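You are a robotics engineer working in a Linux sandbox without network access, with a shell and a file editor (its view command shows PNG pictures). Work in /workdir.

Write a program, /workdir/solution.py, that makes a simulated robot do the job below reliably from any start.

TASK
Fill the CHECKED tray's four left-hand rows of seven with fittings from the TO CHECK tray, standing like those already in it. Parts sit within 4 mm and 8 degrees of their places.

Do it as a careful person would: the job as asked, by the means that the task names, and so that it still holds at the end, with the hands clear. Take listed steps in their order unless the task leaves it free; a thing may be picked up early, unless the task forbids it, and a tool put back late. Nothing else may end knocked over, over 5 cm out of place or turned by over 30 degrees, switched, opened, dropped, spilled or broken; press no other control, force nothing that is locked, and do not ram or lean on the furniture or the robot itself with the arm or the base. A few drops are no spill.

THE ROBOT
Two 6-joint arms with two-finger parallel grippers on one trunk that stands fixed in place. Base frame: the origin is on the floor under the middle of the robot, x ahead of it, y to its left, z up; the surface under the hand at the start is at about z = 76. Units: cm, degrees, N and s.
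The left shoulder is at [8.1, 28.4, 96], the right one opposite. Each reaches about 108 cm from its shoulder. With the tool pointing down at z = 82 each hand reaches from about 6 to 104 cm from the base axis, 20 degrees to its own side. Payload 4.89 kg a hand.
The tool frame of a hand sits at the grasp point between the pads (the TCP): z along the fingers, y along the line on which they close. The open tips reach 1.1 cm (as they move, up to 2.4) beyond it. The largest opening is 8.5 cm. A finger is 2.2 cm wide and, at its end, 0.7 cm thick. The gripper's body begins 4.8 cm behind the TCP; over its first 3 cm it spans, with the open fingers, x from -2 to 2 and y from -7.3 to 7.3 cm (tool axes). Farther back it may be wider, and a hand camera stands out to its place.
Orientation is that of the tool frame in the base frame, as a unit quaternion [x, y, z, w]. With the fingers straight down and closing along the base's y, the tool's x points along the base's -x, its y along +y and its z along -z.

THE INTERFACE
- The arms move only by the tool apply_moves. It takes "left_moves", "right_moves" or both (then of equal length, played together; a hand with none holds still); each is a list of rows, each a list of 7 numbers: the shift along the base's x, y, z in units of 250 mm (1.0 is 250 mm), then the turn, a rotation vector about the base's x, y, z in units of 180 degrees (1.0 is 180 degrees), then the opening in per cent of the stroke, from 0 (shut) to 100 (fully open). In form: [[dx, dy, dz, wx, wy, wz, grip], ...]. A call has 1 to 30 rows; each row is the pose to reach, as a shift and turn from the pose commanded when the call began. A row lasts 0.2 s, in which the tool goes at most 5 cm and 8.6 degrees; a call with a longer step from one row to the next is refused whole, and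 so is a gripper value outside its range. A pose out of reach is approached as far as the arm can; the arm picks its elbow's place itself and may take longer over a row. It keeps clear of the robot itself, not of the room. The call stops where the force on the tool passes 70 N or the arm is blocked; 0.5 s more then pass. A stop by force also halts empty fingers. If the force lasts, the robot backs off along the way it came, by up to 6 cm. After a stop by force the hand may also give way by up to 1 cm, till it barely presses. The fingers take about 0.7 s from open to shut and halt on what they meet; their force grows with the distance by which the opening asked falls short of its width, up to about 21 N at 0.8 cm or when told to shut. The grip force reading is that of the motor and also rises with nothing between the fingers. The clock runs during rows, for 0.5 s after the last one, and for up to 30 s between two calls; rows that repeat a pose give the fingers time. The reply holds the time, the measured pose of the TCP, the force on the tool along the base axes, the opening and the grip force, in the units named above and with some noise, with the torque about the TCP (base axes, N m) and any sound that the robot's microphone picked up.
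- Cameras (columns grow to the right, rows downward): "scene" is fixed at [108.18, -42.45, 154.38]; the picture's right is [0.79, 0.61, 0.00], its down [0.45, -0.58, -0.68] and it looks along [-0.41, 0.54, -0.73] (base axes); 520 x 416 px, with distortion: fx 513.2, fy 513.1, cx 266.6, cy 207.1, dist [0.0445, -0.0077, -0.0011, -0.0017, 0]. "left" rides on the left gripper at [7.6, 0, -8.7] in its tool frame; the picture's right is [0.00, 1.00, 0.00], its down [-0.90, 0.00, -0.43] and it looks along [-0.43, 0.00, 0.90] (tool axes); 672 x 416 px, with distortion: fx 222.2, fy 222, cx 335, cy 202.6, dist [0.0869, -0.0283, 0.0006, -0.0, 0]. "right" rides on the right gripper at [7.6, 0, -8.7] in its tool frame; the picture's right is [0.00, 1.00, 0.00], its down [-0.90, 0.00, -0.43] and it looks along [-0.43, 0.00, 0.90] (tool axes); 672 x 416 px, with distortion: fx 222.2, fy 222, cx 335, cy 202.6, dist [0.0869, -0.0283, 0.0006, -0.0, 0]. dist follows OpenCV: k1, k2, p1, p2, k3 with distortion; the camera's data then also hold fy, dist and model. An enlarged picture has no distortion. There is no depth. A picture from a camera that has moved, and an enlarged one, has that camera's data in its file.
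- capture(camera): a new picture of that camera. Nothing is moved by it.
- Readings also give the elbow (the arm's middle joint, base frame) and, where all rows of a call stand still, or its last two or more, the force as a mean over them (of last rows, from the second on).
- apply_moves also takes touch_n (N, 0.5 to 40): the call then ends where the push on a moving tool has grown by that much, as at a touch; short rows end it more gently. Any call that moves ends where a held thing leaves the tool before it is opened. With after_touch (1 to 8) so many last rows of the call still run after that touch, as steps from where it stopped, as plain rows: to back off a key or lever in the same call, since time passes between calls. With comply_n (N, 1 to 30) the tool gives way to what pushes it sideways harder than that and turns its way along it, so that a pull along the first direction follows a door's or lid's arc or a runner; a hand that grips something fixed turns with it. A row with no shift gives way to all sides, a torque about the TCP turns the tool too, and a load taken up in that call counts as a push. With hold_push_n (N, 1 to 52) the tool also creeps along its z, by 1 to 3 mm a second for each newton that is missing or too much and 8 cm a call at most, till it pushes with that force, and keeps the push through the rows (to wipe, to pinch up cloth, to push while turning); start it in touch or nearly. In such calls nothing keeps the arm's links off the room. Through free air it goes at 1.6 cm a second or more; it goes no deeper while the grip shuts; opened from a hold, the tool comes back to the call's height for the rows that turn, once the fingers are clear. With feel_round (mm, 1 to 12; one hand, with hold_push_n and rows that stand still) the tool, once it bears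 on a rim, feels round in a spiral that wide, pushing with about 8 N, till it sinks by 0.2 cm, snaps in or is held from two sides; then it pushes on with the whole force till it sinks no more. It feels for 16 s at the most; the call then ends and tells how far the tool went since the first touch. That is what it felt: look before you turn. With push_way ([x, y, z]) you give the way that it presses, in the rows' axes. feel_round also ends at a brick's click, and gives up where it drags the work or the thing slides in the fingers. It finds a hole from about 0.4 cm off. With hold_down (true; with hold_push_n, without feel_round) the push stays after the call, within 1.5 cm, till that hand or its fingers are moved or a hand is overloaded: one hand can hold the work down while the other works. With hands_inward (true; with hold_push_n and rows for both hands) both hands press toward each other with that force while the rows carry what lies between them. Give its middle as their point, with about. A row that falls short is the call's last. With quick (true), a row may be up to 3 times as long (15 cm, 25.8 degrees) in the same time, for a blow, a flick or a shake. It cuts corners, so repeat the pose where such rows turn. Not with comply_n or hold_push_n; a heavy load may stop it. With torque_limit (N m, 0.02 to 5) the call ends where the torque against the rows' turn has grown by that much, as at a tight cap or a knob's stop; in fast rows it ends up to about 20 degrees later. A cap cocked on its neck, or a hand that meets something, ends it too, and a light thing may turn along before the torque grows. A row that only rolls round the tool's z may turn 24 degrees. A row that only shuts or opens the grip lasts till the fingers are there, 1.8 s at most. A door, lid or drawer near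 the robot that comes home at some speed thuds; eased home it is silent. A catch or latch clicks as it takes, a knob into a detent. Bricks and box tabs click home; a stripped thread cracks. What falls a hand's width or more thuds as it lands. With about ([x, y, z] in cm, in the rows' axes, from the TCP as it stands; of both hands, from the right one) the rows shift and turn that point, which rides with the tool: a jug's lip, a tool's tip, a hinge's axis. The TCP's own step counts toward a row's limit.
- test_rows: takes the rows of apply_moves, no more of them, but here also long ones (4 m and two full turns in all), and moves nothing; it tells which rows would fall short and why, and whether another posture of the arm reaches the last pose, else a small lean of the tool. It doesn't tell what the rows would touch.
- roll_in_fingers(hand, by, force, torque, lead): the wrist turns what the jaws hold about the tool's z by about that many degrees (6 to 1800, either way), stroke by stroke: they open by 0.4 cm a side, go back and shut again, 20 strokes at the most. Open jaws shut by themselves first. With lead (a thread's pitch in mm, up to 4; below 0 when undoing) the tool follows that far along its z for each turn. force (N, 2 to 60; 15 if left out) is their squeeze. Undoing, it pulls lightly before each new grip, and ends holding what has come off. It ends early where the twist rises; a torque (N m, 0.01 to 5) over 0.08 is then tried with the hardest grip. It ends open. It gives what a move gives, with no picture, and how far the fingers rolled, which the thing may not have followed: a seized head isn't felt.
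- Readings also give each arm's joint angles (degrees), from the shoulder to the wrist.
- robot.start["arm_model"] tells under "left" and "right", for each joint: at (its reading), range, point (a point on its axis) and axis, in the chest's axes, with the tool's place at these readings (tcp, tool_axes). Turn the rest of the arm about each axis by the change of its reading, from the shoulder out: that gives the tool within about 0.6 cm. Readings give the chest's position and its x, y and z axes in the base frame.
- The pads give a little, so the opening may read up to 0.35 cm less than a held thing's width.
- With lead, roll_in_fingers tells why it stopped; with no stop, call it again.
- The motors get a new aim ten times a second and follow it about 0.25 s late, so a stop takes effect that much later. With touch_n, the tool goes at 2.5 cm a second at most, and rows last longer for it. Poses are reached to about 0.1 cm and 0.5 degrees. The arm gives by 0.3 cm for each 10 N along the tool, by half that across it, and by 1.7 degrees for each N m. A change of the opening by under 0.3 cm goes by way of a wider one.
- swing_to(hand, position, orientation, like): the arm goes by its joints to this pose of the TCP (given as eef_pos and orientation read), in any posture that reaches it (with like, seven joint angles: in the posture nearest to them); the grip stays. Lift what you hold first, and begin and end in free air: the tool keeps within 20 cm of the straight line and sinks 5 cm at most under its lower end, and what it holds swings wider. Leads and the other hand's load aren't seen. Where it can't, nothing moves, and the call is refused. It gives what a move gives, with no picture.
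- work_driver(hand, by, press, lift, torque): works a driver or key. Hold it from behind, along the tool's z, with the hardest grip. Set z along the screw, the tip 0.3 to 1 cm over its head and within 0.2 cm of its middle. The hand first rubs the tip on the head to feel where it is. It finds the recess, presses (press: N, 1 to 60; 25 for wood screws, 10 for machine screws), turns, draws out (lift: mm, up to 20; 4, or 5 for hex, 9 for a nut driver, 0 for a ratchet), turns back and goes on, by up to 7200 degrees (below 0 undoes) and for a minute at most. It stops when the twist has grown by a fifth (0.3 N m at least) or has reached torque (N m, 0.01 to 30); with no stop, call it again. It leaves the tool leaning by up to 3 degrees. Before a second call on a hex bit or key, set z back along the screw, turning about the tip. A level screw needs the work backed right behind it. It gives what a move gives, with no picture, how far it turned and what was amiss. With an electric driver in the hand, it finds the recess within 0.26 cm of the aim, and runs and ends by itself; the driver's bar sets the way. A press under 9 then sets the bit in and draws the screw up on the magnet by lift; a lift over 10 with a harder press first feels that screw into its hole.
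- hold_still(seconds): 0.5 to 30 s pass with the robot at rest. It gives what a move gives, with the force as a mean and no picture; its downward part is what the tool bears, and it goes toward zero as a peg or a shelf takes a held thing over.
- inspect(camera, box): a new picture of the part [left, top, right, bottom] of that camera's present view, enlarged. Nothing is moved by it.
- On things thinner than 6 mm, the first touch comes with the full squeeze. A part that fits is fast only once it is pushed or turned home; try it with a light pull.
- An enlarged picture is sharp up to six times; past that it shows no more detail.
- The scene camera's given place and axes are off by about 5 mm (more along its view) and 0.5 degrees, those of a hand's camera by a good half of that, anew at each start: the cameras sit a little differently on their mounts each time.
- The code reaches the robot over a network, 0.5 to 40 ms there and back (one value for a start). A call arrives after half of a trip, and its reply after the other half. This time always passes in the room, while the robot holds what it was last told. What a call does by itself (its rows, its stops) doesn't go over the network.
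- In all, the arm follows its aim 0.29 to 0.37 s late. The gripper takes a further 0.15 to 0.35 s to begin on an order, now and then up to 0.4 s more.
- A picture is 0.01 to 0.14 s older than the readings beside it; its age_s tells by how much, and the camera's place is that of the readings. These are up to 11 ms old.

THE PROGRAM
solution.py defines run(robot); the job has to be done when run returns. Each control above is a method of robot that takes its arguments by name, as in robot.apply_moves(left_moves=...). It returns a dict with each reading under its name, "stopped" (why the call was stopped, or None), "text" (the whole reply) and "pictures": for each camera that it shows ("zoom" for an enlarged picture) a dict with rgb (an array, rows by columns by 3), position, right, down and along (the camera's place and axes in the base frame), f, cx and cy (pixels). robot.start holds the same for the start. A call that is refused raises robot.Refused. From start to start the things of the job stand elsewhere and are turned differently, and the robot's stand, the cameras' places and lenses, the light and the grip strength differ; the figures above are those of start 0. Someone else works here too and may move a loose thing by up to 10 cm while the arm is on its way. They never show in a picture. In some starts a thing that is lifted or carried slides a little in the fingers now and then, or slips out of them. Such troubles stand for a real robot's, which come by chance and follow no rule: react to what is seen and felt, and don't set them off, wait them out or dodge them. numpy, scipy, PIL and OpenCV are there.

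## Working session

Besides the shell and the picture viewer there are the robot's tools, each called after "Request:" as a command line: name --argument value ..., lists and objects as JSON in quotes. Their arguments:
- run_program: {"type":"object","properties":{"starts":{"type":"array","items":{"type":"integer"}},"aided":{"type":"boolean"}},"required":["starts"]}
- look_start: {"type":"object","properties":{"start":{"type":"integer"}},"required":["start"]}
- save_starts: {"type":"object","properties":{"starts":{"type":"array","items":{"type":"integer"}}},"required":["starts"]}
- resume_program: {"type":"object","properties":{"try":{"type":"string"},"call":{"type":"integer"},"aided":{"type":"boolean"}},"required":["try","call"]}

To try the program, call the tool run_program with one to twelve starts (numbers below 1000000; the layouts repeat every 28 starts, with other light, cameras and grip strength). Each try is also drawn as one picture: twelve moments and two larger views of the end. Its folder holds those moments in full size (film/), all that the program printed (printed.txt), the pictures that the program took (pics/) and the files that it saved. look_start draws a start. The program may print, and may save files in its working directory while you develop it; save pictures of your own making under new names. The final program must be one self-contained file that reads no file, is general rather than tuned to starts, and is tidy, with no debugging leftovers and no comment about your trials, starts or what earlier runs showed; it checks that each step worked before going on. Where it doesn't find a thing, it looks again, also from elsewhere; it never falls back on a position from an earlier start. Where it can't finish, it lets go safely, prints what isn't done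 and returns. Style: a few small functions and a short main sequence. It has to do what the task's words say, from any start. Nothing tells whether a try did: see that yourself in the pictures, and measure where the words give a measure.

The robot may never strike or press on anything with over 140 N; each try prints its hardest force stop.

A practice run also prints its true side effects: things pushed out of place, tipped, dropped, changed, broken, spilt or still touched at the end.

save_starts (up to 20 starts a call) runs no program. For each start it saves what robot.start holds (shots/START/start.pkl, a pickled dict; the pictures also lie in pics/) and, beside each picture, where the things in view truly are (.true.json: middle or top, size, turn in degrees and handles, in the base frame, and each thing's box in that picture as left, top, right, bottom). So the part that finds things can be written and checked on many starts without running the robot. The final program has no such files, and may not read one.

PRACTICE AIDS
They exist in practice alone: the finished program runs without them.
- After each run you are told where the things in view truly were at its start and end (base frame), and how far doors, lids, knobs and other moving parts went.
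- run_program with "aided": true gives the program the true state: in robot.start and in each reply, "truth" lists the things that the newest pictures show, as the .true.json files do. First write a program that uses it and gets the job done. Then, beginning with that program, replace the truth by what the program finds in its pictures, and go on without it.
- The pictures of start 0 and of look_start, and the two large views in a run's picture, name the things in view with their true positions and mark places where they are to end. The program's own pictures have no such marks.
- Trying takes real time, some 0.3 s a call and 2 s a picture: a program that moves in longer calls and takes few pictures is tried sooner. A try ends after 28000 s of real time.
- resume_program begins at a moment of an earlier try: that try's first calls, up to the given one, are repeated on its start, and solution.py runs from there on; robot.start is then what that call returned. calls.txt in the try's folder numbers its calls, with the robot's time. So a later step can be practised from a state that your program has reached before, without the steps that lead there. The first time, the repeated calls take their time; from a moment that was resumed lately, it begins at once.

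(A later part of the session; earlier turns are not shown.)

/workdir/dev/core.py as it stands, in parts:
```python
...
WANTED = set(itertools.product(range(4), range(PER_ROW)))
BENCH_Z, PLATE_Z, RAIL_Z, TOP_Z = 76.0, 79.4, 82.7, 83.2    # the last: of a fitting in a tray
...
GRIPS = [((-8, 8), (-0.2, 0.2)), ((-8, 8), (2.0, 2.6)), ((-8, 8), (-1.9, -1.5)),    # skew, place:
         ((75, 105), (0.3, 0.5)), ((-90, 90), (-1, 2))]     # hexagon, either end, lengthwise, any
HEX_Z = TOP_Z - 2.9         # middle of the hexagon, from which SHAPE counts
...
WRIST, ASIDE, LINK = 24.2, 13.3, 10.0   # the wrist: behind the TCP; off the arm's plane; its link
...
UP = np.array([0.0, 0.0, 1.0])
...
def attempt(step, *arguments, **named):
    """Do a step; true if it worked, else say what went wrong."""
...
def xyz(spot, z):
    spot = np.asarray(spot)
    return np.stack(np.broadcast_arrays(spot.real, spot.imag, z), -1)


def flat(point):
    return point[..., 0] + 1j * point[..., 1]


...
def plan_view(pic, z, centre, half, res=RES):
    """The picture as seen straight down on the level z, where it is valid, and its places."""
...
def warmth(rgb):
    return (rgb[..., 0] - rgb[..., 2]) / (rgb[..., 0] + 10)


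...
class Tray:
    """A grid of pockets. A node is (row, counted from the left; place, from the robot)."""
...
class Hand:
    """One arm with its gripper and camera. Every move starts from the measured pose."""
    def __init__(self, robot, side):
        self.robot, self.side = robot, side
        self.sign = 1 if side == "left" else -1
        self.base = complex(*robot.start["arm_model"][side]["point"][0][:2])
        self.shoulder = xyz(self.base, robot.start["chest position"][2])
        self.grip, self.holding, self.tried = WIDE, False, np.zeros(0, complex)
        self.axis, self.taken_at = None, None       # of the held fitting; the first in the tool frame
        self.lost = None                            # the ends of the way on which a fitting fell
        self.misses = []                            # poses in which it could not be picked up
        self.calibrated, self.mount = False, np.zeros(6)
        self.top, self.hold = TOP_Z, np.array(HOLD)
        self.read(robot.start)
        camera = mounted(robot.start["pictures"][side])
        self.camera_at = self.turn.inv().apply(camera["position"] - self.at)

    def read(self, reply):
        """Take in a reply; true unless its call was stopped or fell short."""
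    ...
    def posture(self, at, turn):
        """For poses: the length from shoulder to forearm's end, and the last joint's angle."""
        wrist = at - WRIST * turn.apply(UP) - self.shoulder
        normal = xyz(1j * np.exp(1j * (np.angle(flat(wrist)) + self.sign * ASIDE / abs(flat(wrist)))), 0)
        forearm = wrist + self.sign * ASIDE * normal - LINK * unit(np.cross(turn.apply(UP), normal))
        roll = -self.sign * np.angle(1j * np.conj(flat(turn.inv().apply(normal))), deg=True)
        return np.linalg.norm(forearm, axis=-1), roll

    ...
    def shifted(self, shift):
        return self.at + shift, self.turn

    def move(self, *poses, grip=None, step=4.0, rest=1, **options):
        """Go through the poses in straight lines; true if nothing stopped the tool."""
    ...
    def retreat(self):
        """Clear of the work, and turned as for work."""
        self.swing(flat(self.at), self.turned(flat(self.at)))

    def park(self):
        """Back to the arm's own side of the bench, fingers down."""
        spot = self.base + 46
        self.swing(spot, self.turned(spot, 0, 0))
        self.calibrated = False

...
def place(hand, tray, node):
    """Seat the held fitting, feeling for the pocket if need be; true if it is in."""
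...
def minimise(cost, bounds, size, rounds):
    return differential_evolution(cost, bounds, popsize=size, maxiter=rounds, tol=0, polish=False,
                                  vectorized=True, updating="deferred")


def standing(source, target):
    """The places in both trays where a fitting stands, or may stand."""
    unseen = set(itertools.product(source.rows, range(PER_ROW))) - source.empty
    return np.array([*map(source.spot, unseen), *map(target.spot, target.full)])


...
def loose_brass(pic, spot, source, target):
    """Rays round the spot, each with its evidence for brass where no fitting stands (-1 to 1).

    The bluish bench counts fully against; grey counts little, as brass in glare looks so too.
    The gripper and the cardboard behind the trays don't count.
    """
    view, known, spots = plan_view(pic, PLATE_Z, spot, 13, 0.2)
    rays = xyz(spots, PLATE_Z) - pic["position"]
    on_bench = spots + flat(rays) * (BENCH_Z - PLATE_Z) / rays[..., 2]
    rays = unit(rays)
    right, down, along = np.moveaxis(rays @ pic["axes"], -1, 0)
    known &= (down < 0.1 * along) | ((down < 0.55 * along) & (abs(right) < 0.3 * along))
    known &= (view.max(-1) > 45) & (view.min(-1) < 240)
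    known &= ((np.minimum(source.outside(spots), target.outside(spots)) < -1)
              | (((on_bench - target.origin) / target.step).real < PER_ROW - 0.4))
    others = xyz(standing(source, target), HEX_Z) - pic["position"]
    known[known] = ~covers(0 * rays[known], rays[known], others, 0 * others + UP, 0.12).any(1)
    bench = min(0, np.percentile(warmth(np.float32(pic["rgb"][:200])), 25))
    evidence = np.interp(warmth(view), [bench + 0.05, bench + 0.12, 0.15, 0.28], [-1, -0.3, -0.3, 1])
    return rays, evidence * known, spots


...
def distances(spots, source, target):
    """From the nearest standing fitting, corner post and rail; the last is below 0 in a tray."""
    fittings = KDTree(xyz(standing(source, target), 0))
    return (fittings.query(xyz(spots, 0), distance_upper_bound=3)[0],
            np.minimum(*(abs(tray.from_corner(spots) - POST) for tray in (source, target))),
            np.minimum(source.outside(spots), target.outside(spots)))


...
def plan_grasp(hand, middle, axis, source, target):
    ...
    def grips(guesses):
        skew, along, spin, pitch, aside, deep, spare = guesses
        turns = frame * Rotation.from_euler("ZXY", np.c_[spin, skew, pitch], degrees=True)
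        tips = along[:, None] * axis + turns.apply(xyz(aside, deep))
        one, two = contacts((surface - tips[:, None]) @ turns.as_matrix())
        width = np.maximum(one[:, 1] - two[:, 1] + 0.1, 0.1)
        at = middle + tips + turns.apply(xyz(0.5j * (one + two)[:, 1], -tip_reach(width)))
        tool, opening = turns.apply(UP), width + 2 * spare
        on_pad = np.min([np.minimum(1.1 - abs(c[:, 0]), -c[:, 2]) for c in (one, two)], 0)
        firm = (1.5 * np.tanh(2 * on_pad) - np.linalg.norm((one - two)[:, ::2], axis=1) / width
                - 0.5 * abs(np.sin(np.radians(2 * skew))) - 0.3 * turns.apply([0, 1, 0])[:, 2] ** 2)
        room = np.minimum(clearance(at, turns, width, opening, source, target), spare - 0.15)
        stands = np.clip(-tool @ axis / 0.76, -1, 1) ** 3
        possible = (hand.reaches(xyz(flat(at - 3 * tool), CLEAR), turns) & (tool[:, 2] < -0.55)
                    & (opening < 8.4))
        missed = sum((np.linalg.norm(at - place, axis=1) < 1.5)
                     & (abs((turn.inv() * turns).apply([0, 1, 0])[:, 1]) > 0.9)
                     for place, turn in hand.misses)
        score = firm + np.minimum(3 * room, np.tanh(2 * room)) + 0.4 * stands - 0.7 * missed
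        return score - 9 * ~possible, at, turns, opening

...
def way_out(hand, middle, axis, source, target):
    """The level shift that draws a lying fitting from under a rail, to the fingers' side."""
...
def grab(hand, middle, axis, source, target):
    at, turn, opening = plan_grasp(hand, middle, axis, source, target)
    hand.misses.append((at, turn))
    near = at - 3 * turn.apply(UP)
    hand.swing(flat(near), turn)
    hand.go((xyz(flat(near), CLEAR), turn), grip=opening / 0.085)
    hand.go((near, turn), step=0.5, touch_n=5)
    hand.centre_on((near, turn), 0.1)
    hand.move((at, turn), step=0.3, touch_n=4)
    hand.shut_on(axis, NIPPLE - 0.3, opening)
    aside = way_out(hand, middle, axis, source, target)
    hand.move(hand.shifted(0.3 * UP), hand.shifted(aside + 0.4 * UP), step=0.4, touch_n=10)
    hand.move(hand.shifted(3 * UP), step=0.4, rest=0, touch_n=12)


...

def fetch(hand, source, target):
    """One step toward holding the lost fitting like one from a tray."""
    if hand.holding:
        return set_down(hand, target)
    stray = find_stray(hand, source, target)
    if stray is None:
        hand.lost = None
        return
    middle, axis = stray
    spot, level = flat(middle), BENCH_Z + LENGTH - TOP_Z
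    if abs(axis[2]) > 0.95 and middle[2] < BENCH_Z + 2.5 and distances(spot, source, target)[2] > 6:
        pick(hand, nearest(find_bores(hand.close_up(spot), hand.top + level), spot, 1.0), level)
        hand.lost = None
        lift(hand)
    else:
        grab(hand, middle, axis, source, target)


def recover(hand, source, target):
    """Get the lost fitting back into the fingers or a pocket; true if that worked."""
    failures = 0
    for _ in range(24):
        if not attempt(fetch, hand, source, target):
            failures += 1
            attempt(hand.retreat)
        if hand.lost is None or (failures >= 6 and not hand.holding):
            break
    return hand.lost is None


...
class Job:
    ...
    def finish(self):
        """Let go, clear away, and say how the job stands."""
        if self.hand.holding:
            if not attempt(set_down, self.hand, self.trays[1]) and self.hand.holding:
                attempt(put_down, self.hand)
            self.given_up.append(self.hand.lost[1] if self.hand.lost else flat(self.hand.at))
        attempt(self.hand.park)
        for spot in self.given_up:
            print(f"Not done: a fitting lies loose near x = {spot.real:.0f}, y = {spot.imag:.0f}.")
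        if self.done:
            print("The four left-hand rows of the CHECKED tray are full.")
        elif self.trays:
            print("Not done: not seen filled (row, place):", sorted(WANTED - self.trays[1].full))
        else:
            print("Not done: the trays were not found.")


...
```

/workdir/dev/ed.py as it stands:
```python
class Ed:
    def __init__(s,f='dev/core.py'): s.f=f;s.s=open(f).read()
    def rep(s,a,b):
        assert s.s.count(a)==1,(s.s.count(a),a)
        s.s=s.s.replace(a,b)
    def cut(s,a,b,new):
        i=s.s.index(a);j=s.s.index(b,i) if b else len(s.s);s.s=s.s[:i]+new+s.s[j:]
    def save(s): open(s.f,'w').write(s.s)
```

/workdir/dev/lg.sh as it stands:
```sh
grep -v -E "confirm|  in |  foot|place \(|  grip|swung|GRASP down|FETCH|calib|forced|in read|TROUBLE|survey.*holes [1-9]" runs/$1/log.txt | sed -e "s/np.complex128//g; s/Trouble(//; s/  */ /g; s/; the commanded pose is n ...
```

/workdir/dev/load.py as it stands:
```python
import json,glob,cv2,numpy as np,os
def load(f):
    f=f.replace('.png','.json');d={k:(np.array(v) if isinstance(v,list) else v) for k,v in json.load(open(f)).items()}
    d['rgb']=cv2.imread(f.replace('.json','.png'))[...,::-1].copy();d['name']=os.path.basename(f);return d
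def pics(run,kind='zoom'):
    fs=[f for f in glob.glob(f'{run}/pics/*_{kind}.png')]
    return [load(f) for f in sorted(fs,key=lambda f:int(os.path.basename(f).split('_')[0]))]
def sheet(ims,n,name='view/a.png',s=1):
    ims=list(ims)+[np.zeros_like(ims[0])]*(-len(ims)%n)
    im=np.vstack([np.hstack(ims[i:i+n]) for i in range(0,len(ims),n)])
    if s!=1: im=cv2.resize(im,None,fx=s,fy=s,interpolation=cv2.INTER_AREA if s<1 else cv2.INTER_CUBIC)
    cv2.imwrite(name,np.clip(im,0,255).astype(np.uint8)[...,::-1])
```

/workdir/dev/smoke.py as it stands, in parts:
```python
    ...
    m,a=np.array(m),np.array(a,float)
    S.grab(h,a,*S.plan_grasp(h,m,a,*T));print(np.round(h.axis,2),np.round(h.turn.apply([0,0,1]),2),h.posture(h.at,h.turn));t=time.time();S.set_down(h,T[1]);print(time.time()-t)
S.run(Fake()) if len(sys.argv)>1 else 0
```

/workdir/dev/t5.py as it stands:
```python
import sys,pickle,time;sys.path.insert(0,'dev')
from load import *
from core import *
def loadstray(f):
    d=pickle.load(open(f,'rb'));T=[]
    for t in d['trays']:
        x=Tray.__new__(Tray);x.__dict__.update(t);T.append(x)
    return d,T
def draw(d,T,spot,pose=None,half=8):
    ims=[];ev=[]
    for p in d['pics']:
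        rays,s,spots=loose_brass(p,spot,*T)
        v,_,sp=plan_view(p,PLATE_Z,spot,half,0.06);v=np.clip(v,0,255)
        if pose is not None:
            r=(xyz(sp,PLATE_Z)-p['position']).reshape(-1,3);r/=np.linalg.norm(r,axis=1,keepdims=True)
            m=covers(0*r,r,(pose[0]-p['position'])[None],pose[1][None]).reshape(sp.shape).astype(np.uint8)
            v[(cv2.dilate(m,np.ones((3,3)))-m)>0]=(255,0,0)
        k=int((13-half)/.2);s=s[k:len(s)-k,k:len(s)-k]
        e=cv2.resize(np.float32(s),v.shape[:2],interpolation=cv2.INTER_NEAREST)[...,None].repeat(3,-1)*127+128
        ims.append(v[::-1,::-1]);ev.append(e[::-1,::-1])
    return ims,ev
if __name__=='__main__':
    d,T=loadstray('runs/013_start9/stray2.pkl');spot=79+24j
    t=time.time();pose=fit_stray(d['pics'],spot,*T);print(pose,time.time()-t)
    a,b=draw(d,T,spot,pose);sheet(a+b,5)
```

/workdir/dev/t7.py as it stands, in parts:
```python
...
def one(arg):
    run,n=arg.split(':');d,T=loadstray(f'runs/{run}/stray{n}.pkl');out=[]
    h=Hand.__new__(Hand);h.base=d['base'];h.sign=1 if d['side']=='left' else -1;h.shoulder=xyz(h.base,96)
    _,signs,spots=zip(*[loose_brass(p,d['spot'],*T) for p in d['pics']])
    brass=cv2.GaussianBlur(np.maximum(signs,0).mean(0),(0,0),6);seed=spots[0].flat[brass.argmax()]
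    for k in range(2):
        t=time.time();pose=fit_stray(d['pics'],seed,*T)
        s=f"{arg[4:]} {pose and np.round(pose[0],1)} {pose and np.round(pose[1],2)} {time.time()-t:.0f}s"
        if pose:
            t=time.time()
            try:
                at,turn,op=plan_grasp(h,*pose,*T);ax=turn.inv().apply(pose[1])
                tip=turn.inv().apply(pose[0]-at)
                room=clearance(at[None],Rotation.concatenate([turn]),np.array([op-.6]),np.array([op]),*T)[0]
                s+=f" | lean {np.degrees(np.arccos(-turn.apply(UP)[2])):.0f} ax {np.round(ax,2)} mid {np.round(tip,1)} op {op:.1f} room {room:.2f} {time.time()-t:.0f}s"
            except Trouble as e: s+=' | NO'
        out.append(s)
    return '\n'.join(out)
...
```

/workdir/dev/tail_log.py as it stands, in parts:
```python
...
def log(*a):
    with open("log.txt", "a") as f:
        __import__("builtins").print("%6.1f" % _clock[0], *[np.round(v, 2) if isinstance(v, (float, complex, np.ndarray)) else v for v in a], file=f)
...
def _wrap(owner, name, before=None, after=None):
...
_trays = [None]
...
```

```bash
cd /workdir; python3 - <<'E'
import sys;sys.path.insert(0,'dev')
from ed import Ed
e=Ed()
e.rep('''    hand.move(hand.shifted(0.3 * UP), hand.shifted(aside + 0.4 * UP), step=0.4, touch_n=10)
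''','''    hand.move(hand.shifted(aside + 0.2 * UP), step=0.4, rest=0, touch_n=10)
''')
e.rep('''def fetch(hand''','''def let_go(hand, target):
    """Empty the hand: onto the free bench, or failing that where it is."""
    if hand.holding and not attempt(set_down, hand, target) and hand.holding:
        attempt(put_down, hand)


def fetch(hand''')
e.rep('''        if hand.lost is None or (failures >= 6 and not hand.holding):
            break
    return hand.lost is None
''','''        if hand.lost is None:
            return True
        if failures >= 7:
            break
    let_go(hand, target)
    return False
''')
e.rep('''            if not attempt(set_down, self.hand, self.trays[1]) and self.hand.holding:
                attempt(put_down, self.hand)
            self.given_up.append(self.hand.lost[1] if self.hand.lost else flat(self.hand.at))
''','''            let_go(self.hand, self.trays[1])
        if self.hand.lost is not None:
            self.given_up.append(self.hand.lost[1])
''')
e.rep('''        self.axis, self.taken_at = None, None       # of the held fitting; the first in the tool frame
''','''        self.axis, self.taken_at = None, None       # of the held fitting, the axis in tool axes
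''')
e.rep('''        normal = xyz(1j * np.exp(1j * (np.angle(flat(wrist)) + self.sign * ASIDE / abs(flat(wrist)))), 0)
''','''        heading = np.angle(flat(wrist)) + self.sign * ASIDE / abs(flat(wrist))
        normal = xyz(1j * np.exp(1j * heading), 0)
''')
e.rep('''    evidence = np.interp(warmth(view), [bench + 0.05, bench + 0.12, 0.15, 0.28], [-1, -0.3, -0.3, 1])
    return rays, evidence * known, spots
''','''    steps = [bench + 0.05, bench + 0.12, 0.15, 0.28]
    return rays, np.interp(warmth(view), steps, [-1, -0.3, -0.3, 1]) * known, spots
''')
e.rep('''        on_pad = np.min([np.minimum(1.1 - abs(c[:, 0]), -c[:, 2]) for c in (one, two)], 0)
''','''        on_pad = np.min([np.minimum(1.1 - abs(c[:, 0]), -c[:, 2]) for c in (one, two)], 0)
''')
e.save()
E
awk 'length>100{print FILENAME": "FNR": "$0}' dev/core.py
python3 - <<'E'
s=open('dev/t7.py').read()
s=s.replace("h.shoulder=xyz(h.base,96)","h.shoulder=xyz(h.base,96);h.misses=[]")
s=s.replace("""room {room:.2f} {time.time()-t:.0f}s\"""","""room {room:.2f} {time.time()-t:.0f}s"
                h.at,h.turn=at,turn;s+=f" out {np.round(way_out(h,*pose,*T)[:2],1)}";h.misses.append((at,turn))""")
open('dev/t7.py','w').write(s)
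E
python3 dev/t7.py 018_start16:16 018_start16:17 018_start16:19 018_start16:20 018_start16:22 018_start16:23 018_start7:20 018_start7:23 018_start16:7 018_start16:3 018_start2:5 018_start16:13
```

```text
dev/core.py: 776:     fits = [minimise(lambda guesses: -grips(guesses)[0], [*kind, *free], 12, 60).x for kind in GRIPS]
start16:16 [53.4 10.1 80.7] [-0.97 -0.22  0.03] 8s | lean 56 ax [-0.53 -0.   -0.85] mid [-0.1  0.   1.6] op 3.6 room -0.25 9s out [ 0.7 -0.2]
start16:16 [53.4 10.1 80.7] [-0.97 -0.23  0.03] 7s | lean 23 ax [0.93 0.   0.36] mid [-0.7 -0.   1.6] op 4.7 room -0.38 9s out [ 0.7 -0.2]
start16:17 [51.7 10.3 80.8] [-1.   -0.02 -0.02] 7s | lean 1 ax [0.02 1.   0.  ] mid [-0.8 -0.4  1.4] op 7.0 room 0.69 9s out [ 2.4 -0.6]
start16:17 [51.7 10.2 80.8] [-1.   -0.02 -0.01] 7s | lean 53 ax [-0.62 -0.06 -0.78] mid [2.4 0.1 4.1] op 2.9 room 0.48 9s out [-4.2  0. ]
start16:19 [52.2 10.3 80.7] [-0.97 -0.22  0.08] 7s | lean 4 ax [-0.25 -0.97 -0.02] mid [0.6 0.4 1.2] op 6.8 room 0.56 8s out [ 1.9 -0.5]
start16:19 [52.2 10.3 80.7] [-0.97 -0.22  0.08] 7s | lean 4 ax [ 0.25  0.97 -0.02] mid [-0.6 -0.4  1.3] op 6.8 room 0.57 8s out [ 1.9 -0.5]
start16:20 [51.8  9.9 80.8] [-0.99 -0.09  0.12] 7s | lean 2 ax [ 0.22  0.97 -0.09] mid [-0.2 -0.4  1. ] op 7.2 room 0.86 8s out [2.5 0. ]
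start16:20 [51.8 10.  80.8] [-0.98 -0.09  0.15] 6s | lean 43 ax [-0.63 -0.   -0.78] mid [2.4 0.  4. ] op 3.5 room 0.56 7s out [-4.2  0. ]
start16:22 [53.  10.  80.9] [-1.    0.09  0.01] 8s | lean 0 ax [-0.17  0.99 -0.02] mid [-0.1 -0.4  0.6] op 7.2 room 0.45 9s out [1.2 0. ]
start16:22 [53.  10.  80.8] [-1.    0.08  0.02] 8s | lean 30 ax [ 0.  1. -0.] mid [-0.9 -0.4  1.7] op 5.8 room 0.13 12s out [1.2 0. ]
start16:23 [52.2 10.  80.7] [-0.99  0.15  0.02] 7s | lean 1 ax [ 0.  1. -0.] mid [-0.2 -0.4  1. ] op 6.8 room 0.76 10s out [2. 0.]
start16:23 [52.2 10.  80.7] [-0.99  0.14  0.03] 8s | lean 2 ax [ 0.  1. -0.] mid [-0.1 -0.4  1. ] op 6.8 room 0.74 13s out [2. 0.]
start7:20 [68.  -3.5 80.8] [-0.04 -1.    0.05] 8s | lean 4 ax [ 0.  1. -0.] mid [-0.2 -0.4  1. ] op 6.4 room -0.27 14s out [ 0.6 -1.1]
start7:20 [67.9 -3.5 80.9] [-0.06 -0.99  0.09] 9s | lean 44 ax [-0.66 -0.01 -0.76] mid [1.8 0.  3.4] op 2.4 room -0.22 13s out [ 0.7 -1.3]
start7:23 [68.  -4.4 80.8] [-0.01 -0.99  0.13] 5s | lean 50 ax [ 0.58  0.01 -0.82] mid [ 0.5 -0.   1.8] op 4.0 room -0.27 13s out [ 0.6 -0.4]
start7:23 [68.  -4.4 80.8] [-0.02 -0.99  0.14] 6s | lean 8 ax [0. 1. 0.] mid [-0.2 -0.4  1. ] op 6.7 room -0.22 14s out [ 0.6 -0.4]
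start16:7 [78.6  6.1 77.3] [0.87 0.49 0.01] 11s | lean 0 ax [ 0.25  0.97 -0.01] mid [ 0.4 -0.4  1. ] op 7.2 room 0.18 13s out [-0.2 -0.7]
start16:7 [78.7  6.1 77.3] [ 0.87  0.49 -0.  ] 9s | lean 0 ax [0.26 0.97 0.  ] mid [ 0.4 -0.4  1.4] op 7.2 room 0.24 12s out [-0.2 -0.7]
start16:3 [58.3  4.1 77.3] [-0.99  0.1   0.02] 11s | lean 8 ax [-0.19  0.98  0.01] mid [-0.1 -0.4  1.1] op 6.9 room 0.67 13s out [-0.2 -0.1]
start16:3 [58.3  4.1 77.3] [-0.99  0.1   0.02] 9s | lean 8 ax [ 0.19 -0.98 -0.  ] mid [0.1 0.4 1.1] op 7.0 room 0.68 11s out [-0.2 -0.1]
start2:5 [82.5  3.4 77.5] [ 0.59 -0.8  -0.04] 4s | lean 5 ax [-0.86  0.5   0.04] mid [ 0.1 -0.   1.3] op 4.7 room 0.49 12s out [0.2 0.2]
start2:5 [82.5  3.3 77.4] [ 0.59 -0.8  -0.14] 4s | lean 15 ax [-0.96  0.02  0.28] mid [0.1 0.  1.4] op 3.5 room -0.13 11s out [0.2 0.2]
start16:13 [ 52.8 -14.3  77.2] [-0.04 -1.    0.02] 9s | lean 48 ax [ 0.65 -0.   -0.76] mid [0.4 0.  1.6] op 4.9 room 0.91 11s out [0. 0.]
start16:13 [ 52.8 -14.4  77.2] [-0.04 -1.    0.03] 8s | lean 55 ax [-0.55  0.   -0.83] mid [ 1.  -0.   3.7] op 3.3 room 0.86 9s out [0. 0.]
```

```bash
cd /workdir; python3 - <<'E'
import sys;sys.path.insert(0,'dev')
from ed import Ed
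e=Ed()
e.rep('''    things = [(fitting - 0.8, z - TOP_Z), (fitting - 1.45, z - HEX_Z - 1),
              (np.minimum(post - 0.5, abs(rail) - 0.3), z - RAIL_Z),
''','''    side = np.sign(distances(flat(at + turns.apply(UP))[:, None], source, target)[2])
    things = [(fitting - 0.8, z - TOP_Z), (fitting - 1.45, z - HEX_Z - 1),
              (np.minimum(post - 0.5, side * rail - 0.3), z - RAIL_Z),
''')
e.rep('''    fits = [minimise(lambda guesses: -grips(guesses)[0], [*kind, *free], 12, 60).x for kind in GRIPS]
''','''    fits = [minimise(lambda x: -grips(x)[0], [*kind, *free], 12, 60).x for kind in GRIPS]
''')
e.save()
E
python3 dev/t7.py 018_start16:16 018_start16:17 018_start16:19 018_start16:20 018_start16:22 018_start16:23 018_start16:7 018_start16:3 | cut -c1-150
```

```text
start16:16 [53.4 10.  80.7] [-0.98 -0.21  0.05] 8s | lean 10 ax [0.91 0.4  0.13] mid [-0.1 -0.   1.4] op 4.0 room 0.11 13s out [ 0.7 -0.2]
start16:16 [53.4 10.  80.7] [-0.98 -0.21  0.05] 10s | lean 10 ax [-0.98  0.   -0.18] mid [ 0.9 -0.   1.7] op 4.6 room -0.36 13s out [ 0.7 -0.2]
start16:17 [51.8 10.3 80.7] [-1.   -0.03  0.02] 7s | lean 56 ax [-0.54 -0.02 -0.84] mid [2.3 0.  4.3] op 3.0 room 0.54 12s out [-4.2  0. ]
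start16:17 [51.8 10.3 80.6] [-1.   -0.03  0.04] 9s | lean 8 ax [-1.   -0.   -0.05] mid [3.4 0.  1.8] op 2.9 room 0.47 14s out [-4.2  0. ]
start16:19 [52.2 10.3 80.7] [-0.98 -0.22  0.02] 8s | lean 15 ax [ 1.   -0.01 -0.  ] mid [ 0.1 -0.   1.6] op 3.5 room 0.05 12s out [ 1.9 -0.5]
start16:19 [52.2 10.3 80.7] [-0.97 -0.22  0.09] 7s | lean 56 ax [-0.48  0.1  -0.87] mid [ 2.1 -0.3  4.4] op 2.8 room 0.30 10s out [-4.6 -1.2]
start16:20 [51.8 10.  80.8] [-0.99 -0.09  0.14] 8s | lean 50 ax [-0.53 -0.   -0.85] mid [2.2 0.  4.3] op 3.5 room 0.73 11s out [-4.2  0. ]
start16:20 [51.8  9.9 80.8] [-0.99 -0.09  0.14] 8s | lean 50 ax [ 0.59 -0.04 -0.81] mid [-2.3  0.1  4.1] op 3.1 room 0.58 10s out [-4.2  0. ]
start16:22 [53.  10.  80.9] [-1.    0.09  0.  ] 8s | lean 3 ax [-0.89 -0.46  0.03] mid [0.1 0.  1.4] op 4.0 room 0.11 10s out [1.2 0. ]
start16:22 [53.  10.  80.9] [-1.    0.09  0.02] 7s | lean 18 ax [-1.   -0.06 -0.04] mid [0.9 0.  1.7] op 3.5 room -0.05 11s out [1.2 0. ]
start16:23 [52.2 10.  80.7] [-0.99  0.15  0.02] 8s | lean 56 ax [-0.53 -0.11 -0.84] mid [2.2 0.3 4.4] op 2.3 room 0.09 9s out [-4.5  0. ]
start16:23 [52.2 10.  80.8] [-0.99  0.16  0.01] 8s | lean 57 ax [-1.   -0.07  0.07] mid [3.5 0.2 1.9] op 2.4 room 0.19 11s out [-4.5  0. ]
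start16:7 [78.6  6.1 77.3] [0.87 0.49 0.  ] 8s | lean 0 ax [ 0.26  0.97 -0.  ] mid [ 0.4 -0.4  1.3] op 7.2 room 0.22 12s out [-0.2 -0.7]
start16:7 [78.6  6.1 77.3] [0.87 0.49 0.01] 9s | lean 0 ax [ 0.25  0.97 -0.01] mid [ 0.4 -0.4  1.2] op 7.2 room 0.20 14s out [-0.2 -0.7]
start16:3 [58.3  4.1 77.2] [-0.99  0.11  0.  ] 8s | lean 8 ax [-0.19  0.98  0.03] mid [-0.1 -0.4  1.1] op 7.0 room 0.67 13s out [-0.2 -0.1]
start16:3 [58.3  4.1 77.3] [-0.99  0.1   0.01] 9s | lean 8 ax [-0.19  0.98  0.01] mid [-0.1 -0.4  1.1] op 7.1 room 0.69 14s out [-0.2 -0.1]
```

```bash
cd /workdir; cat > dev/mkres.py <<'E'
"""mkres.py run stray_n : solution.py that only recovers that stray after a resume"""
import sys,pickle,re,base64,zlib;sys.path.insert(0,'dev')
import numpy as np
from core import *
run,n=sys.argv[1:3];d=pickle.load(open(f'runs/{run}/stray{n}.pkl','rb'))
st=pickle.load(open(f'shots/{run.split("start")[1]}/start.pkl','rb'))
side=d['side'];st['pictures']={side:{k:v for k,v in st['pictures'][side].items() if k!='rgb'}}
line=[l for l in open(f'runs/{run}/log.txt') if f'calib {side}' in l][-1]
v=[float(x) for x in re.findall(r'-?\d+\.\d*',line.split(side)[1])]
blob=base64.b64encode(zlib.compress(pickle.dumps(dict(start=st,trays=d['trays'],side=side,spot=d['spot'],v=v),2))).decode()
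s=open('dev/core.py').read()+open('dev/tail_log.py').read()+f'''
print = print_
def run(robot):
    import base64, zlib
    d = _pickle.loads(zlib.decompress(base64.b64decode("{blob}")))
    class R:
        start = d["start"]
        def __getattr__(s, k): return getattr(robot, k)
    h = Hand(R(), d["side"]); v = d["v"]
    h.mount, h.top = np.r_[v[:3], np.radians(v[3:6])], v[6]
    h.read(robot.hold_still(seconds=0.5))
    T = []
    for t in d["trays"]:
        x = Tray.__new__(Tray); x.__dict__.update(t); T.append(x)
    _trays[0] = T
    h.lost = d["spot"], d["spot"]
    h.retreat()
    if recover(h, *T) and h.holding:
        place(h, T[1], min(WANTED - T[1].full))
    h.park()
'''
open('solution.py','w').write(s)
E
cat >> dev/tail_log.py <<'E'
_wrap(None, "way_out", after=lambda r, h, *a: log("GRASP out", flat(r)))
E
sed -i 's/(short|shut)/(short|shut|out)/' dev/lg.sh
sed -i 's/S.grab(h,a,\*S.plan_grasp(h,m,a,\*T))/S.grab(h,m,a,*T)/' dev/smoke.py
cat dev/core.py > solution.py; python3 dev/smoke.py 2>&1 | tail -12
grep -n " 89[0-9]\.\| 90[0-9]\." runs/018_start16/calls.txt | head -4; grep -n " 9[45][0-9]\." runs/018_start7/calls.txt | tail -2; python3 dev/mkres.py 018_start16 16; python3 -c "import solution"
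```

```text
[-0.55 -0.   -0.83] [ 0.   -0.83 -0.55] (np.float64(44.496137437964585), np.float64(130.48453508301444))
down [ 0. -0.  1.] [ 0.54  0.14 -0.83]
1.9107158184051514
[ 0.67  0.   -0.75] [ 0.    0.75 -0.67] (np.float64(77.45179528743753), np.float64(152.42974621476017))
down [ 0.   -0.01  1.  ] [ 0.2  -0.63 -0.75]
2.228186845779419
[-0.62  0.79 -0.  ] [ 0.08  0.11 -0.99] (np.float64(55.42872223780005), np.float64(118.02734638779519))
down [-0.    1.    0.01] [ 0.11  0.01 -0.99]
1.9789350032806396
480:480 890.6 s apply_moves
481:481 892.1 s apply_moves
482:482 894.5 s apply_moves
483:483 896.4 s apply_moves
546:546 952.9 s apply_moves
547:547 953.0 s capture
```

Request:
resume_program --try "018_start16" --call 484

```text
start 16: the program crashed; ended at 1013 s after 58 calls; force stops 0; side effects: source fitting is still touched; picture: runs/019_start16/film.png
truly, at the start (base frame, cm): brass fitting middle [88.0, -2.8, 80.7], turned 86.0 degrees; brass fitting middle [88.1, -6.5, 80.7], turned 35.0 degrees; brass fitting middle [88.1, -10.1, 80.7], turned 79.0 degrees; brass fitting middle [84.3, -10.2, 80.7], turned -77.0 degrees; brass fitting middle [66.0, -2.8, 80.7], turned -26.0 degrees; brass fitting middle [69.6, -2.7, 80.7], turned -150.0 degrees; brass fitting middle [73.3, -2.8, 80.7], turned 160.0 degrees; brass fitting middle [77.0, -2.7, 80.7], turned -28.0 degrees; brass fitting middle [80.7, -2.8, 80.7], turned -31.0 degrees; brass fitting middle [84.4, -2.8, 80.7], turned 144.0 degrees; brass fitting middle [65.9, -6.4, 80.7], turned -139.0 degrees; brass fitting middle [69.7, -6.4, 80.7], turned 159.0 degrees; brass fitting middle [73.3, -6.4, 80.7], turned -142.0 degrees; brass fitting middle [77.0, -6.4, 80.7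], turned -85.0 degrees; brass fitting middle [80.6, -6.5, 80.7], turned 143.0 degrees; brass fitting middle [84.3, -6.5, 80.7], turned 144.0 degrees
truly, at the end (base frame, cm): brass fitting middle [88.0, -2.8, 80.7], turned 86.0 degrees; brass fitting middle [88.1, -6.5, 80.7], turned 35.0 degrees; brass fitting middle [88.1, -10.1, 80.7], turned 79.0 degrees; brass fitting middle [84.3, -10.2, 80.7], turned -77.0 degrees; brass fitting middle [66.0, -2.8, 80.7], turned -26.0 degrees; brass fitting middle [69.6, -2.7, 80.7], turned -150.0 degrees; brass fitting middle [73.3, -2.8, 80.7], turned 160.0 degrees; brass fitting middle [77.0, -2.7, 80.7], turned -28.0 degrees; brass fitting middle [80.7, -2.8, 80.7], turned -31.0 degrees; brass fitting middle [84.4, -2.8, 80.7], turned 144.0 degrees; brass fitting middle [65.9, -6.4, 80.7], turned -139.0 degrees; brass fitting middle [69.7, -6.4, 80.7], turned 159.0 degrees; brass fitting middle [73.3, -6.4, 80.7], turned -142.0 degrees; brass fitting middle [76.9, -6.4, 80.7], turned -85.0 degrees; brass fitting middle [80.6, -6.5, 80.7], turned 143.0 degrees; brass fitting middle [84.3, -6.5, 80.7], turned 144.0 degrees
Traceback (most recent call last):
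  File "solution.py", line 1024, in run
    place(h, T[1], min(WANTED - T[1].full))
    ~~~~~^^^^^^^^^^^^^^^^^^^^^^^^^^^^^^^^^^
  File "solution.py", line 959, in new
    r = old(*a, **k)
  File "solution.py", line 543, in place
    tray.confirm(bores, pockets)
    ~~~~~~~~~~~~^^^^^^^^^^^^^^^^
  File "solution.py", line 959, in new
    r = old(*a, **k)
  File "solution.py", line 255, in confirm
    raise Trouble("a tray is not as it was")
<run_path>.Trouble: a tray is not as it was
```

```bash
cd /workdir; bash dev/lg.sh 019_start16 200; echo; tail -4 runs/019_start16/log.txt | cut -c1-200; ls runs/019_start16/pics | tail -3; python3 dev/mkres.py 018_start7 20; sed -i 's/        place(h, T\[1\], min(WANTED - T\[1\].full))/        attempt(place, h, T[1], min(WANTED - T[1].full))/' dev/mkres.py solution.py
```

```text
906 S1 [67.65 10.12 80.6 ] [-0.08 -0.05 1. ]
926 S2 [67.55 10.04 80.37] [ 0.02 -0. 1. ] lean 1 ax [-0. 0. -1.] mid [ 0.1 -0. 3.5] op 3.57 room 0.89 short 0.11 shut 1.62 out 0j
992 S3 [ 52.81 -13.88 78.15] [-0.02 0. 1. ]
1011 RECOVERED

1009.7   grip (52.72-13.9j) 1.59 36.2
1011.5 RECOVERED
1011.5 place (2, 0)
1013.2 TROUBLE in confirm Trouble('a tray is not as it was')
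591_zoom.png
599_zoom.json
599_zoom.png
```

```bash
cd /workdir; python3 - <<'E'
import sys;sys.path.insert(0,'dev')
from t5 import *
rows=[]
for f in ('runs/018_start16/stray16.pkl','runs/019_start16/stray1.pkl'):
    d,T=loadstray(f)
    for p in (d['pics'][0],d['pics'][2]):
        v,valid,spots=plan_view(p,83.2,64+4j,20,0.1)
        v=np.uint8(np.clip(v,0,255)).copy()
        for s in standing(*T): v[abs(spots-s)<0.25]=(0,0,255)
        rows.append(v[::-1,::-1])
sheet(rows,4,s=.95)
E
head -12 runs/019_start16/log.txt | cut -c1-200; sed -n 478,490p runs/019_start16/calls.txt
```

```text
 896.5   swung right [ 65.48 -16.6  102.19] [5.3, 10.4, 0.0, 111.9, 153.9, 74.7, 156.6]
 896.5 FETCH [54.95+9.04j 54.95+9.04j]
 906.2 STRAY 1 (67.95+10.04j) [67.65 10.12 80.6 ] [-0.08 -0.05  1.  ]
 926.3 STRAY 2 (67.85+10.32j) [67.55 10.04 80.37] [ 0.02 -0.    1.  ]
 926.3 GRASP lean 1 ax [-0.  0. -1.] mid [ 0.1 -0.   3.5] op 3.57 room 0.89
 953.2   swung right [ 66.86   9.25 102.24] [30.2, 44.2, 0.0, 45.6, 88.7, 89.3, 127.0]
 962.9 GRASP short by 0.11
 964.3 GRASP shut 1.62
 964.3 GRASP out 0j
 967.5 FETCH [67.55+10.04j 67.55+10.04j]
 983.9   swung right [ 52.75 -13.94 102.2 ] [8.6, -3.7, 0.0, 126.9, 153.9, 72.4, 152.5]
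 983.9 GRASP down (52.72-13.93j)
478 885.6 s apply_moves
479 886.6 s apply_moves
480 888.1 s apply_moves
481 889.5 s apply_moves
482 892.0 s apply_moves
483 893.8 s apply_moves
484 894.7 s swing_to
485 895.7 s hold_still
486 896.5 s swing_to
487 899.2 s apply_moves
488 899.2 s capture
489 901.0 s apply_moves
490 901.1 s capture
```

View /workdir/view/a.png

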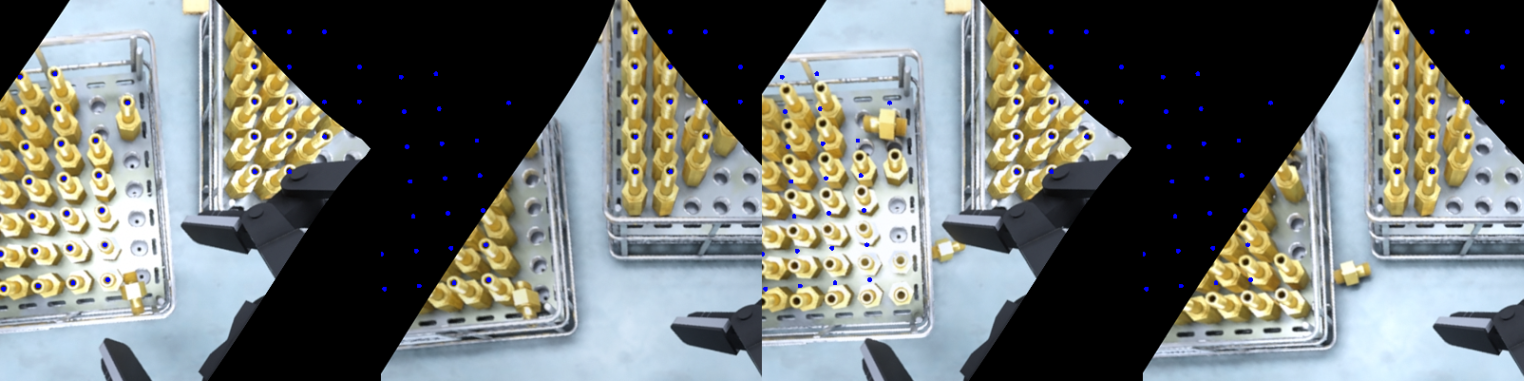

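```bash
cd /workdir; cat dev/core.py dev/tail_log.py dev/tail_drop.py > solution.py; python3 dev/smoke.py 2>&1 | tail -3
```

```text
[ 0.62 -0.78 -0.06] [ 0.17  0.12 -0.98] (np.float64(53.68670231495187), np.float64(-60.89384943404019))
down [0.05 1.   0.  ] [-0.07 -0.06 -1.  ]
1.2035906314849854
```

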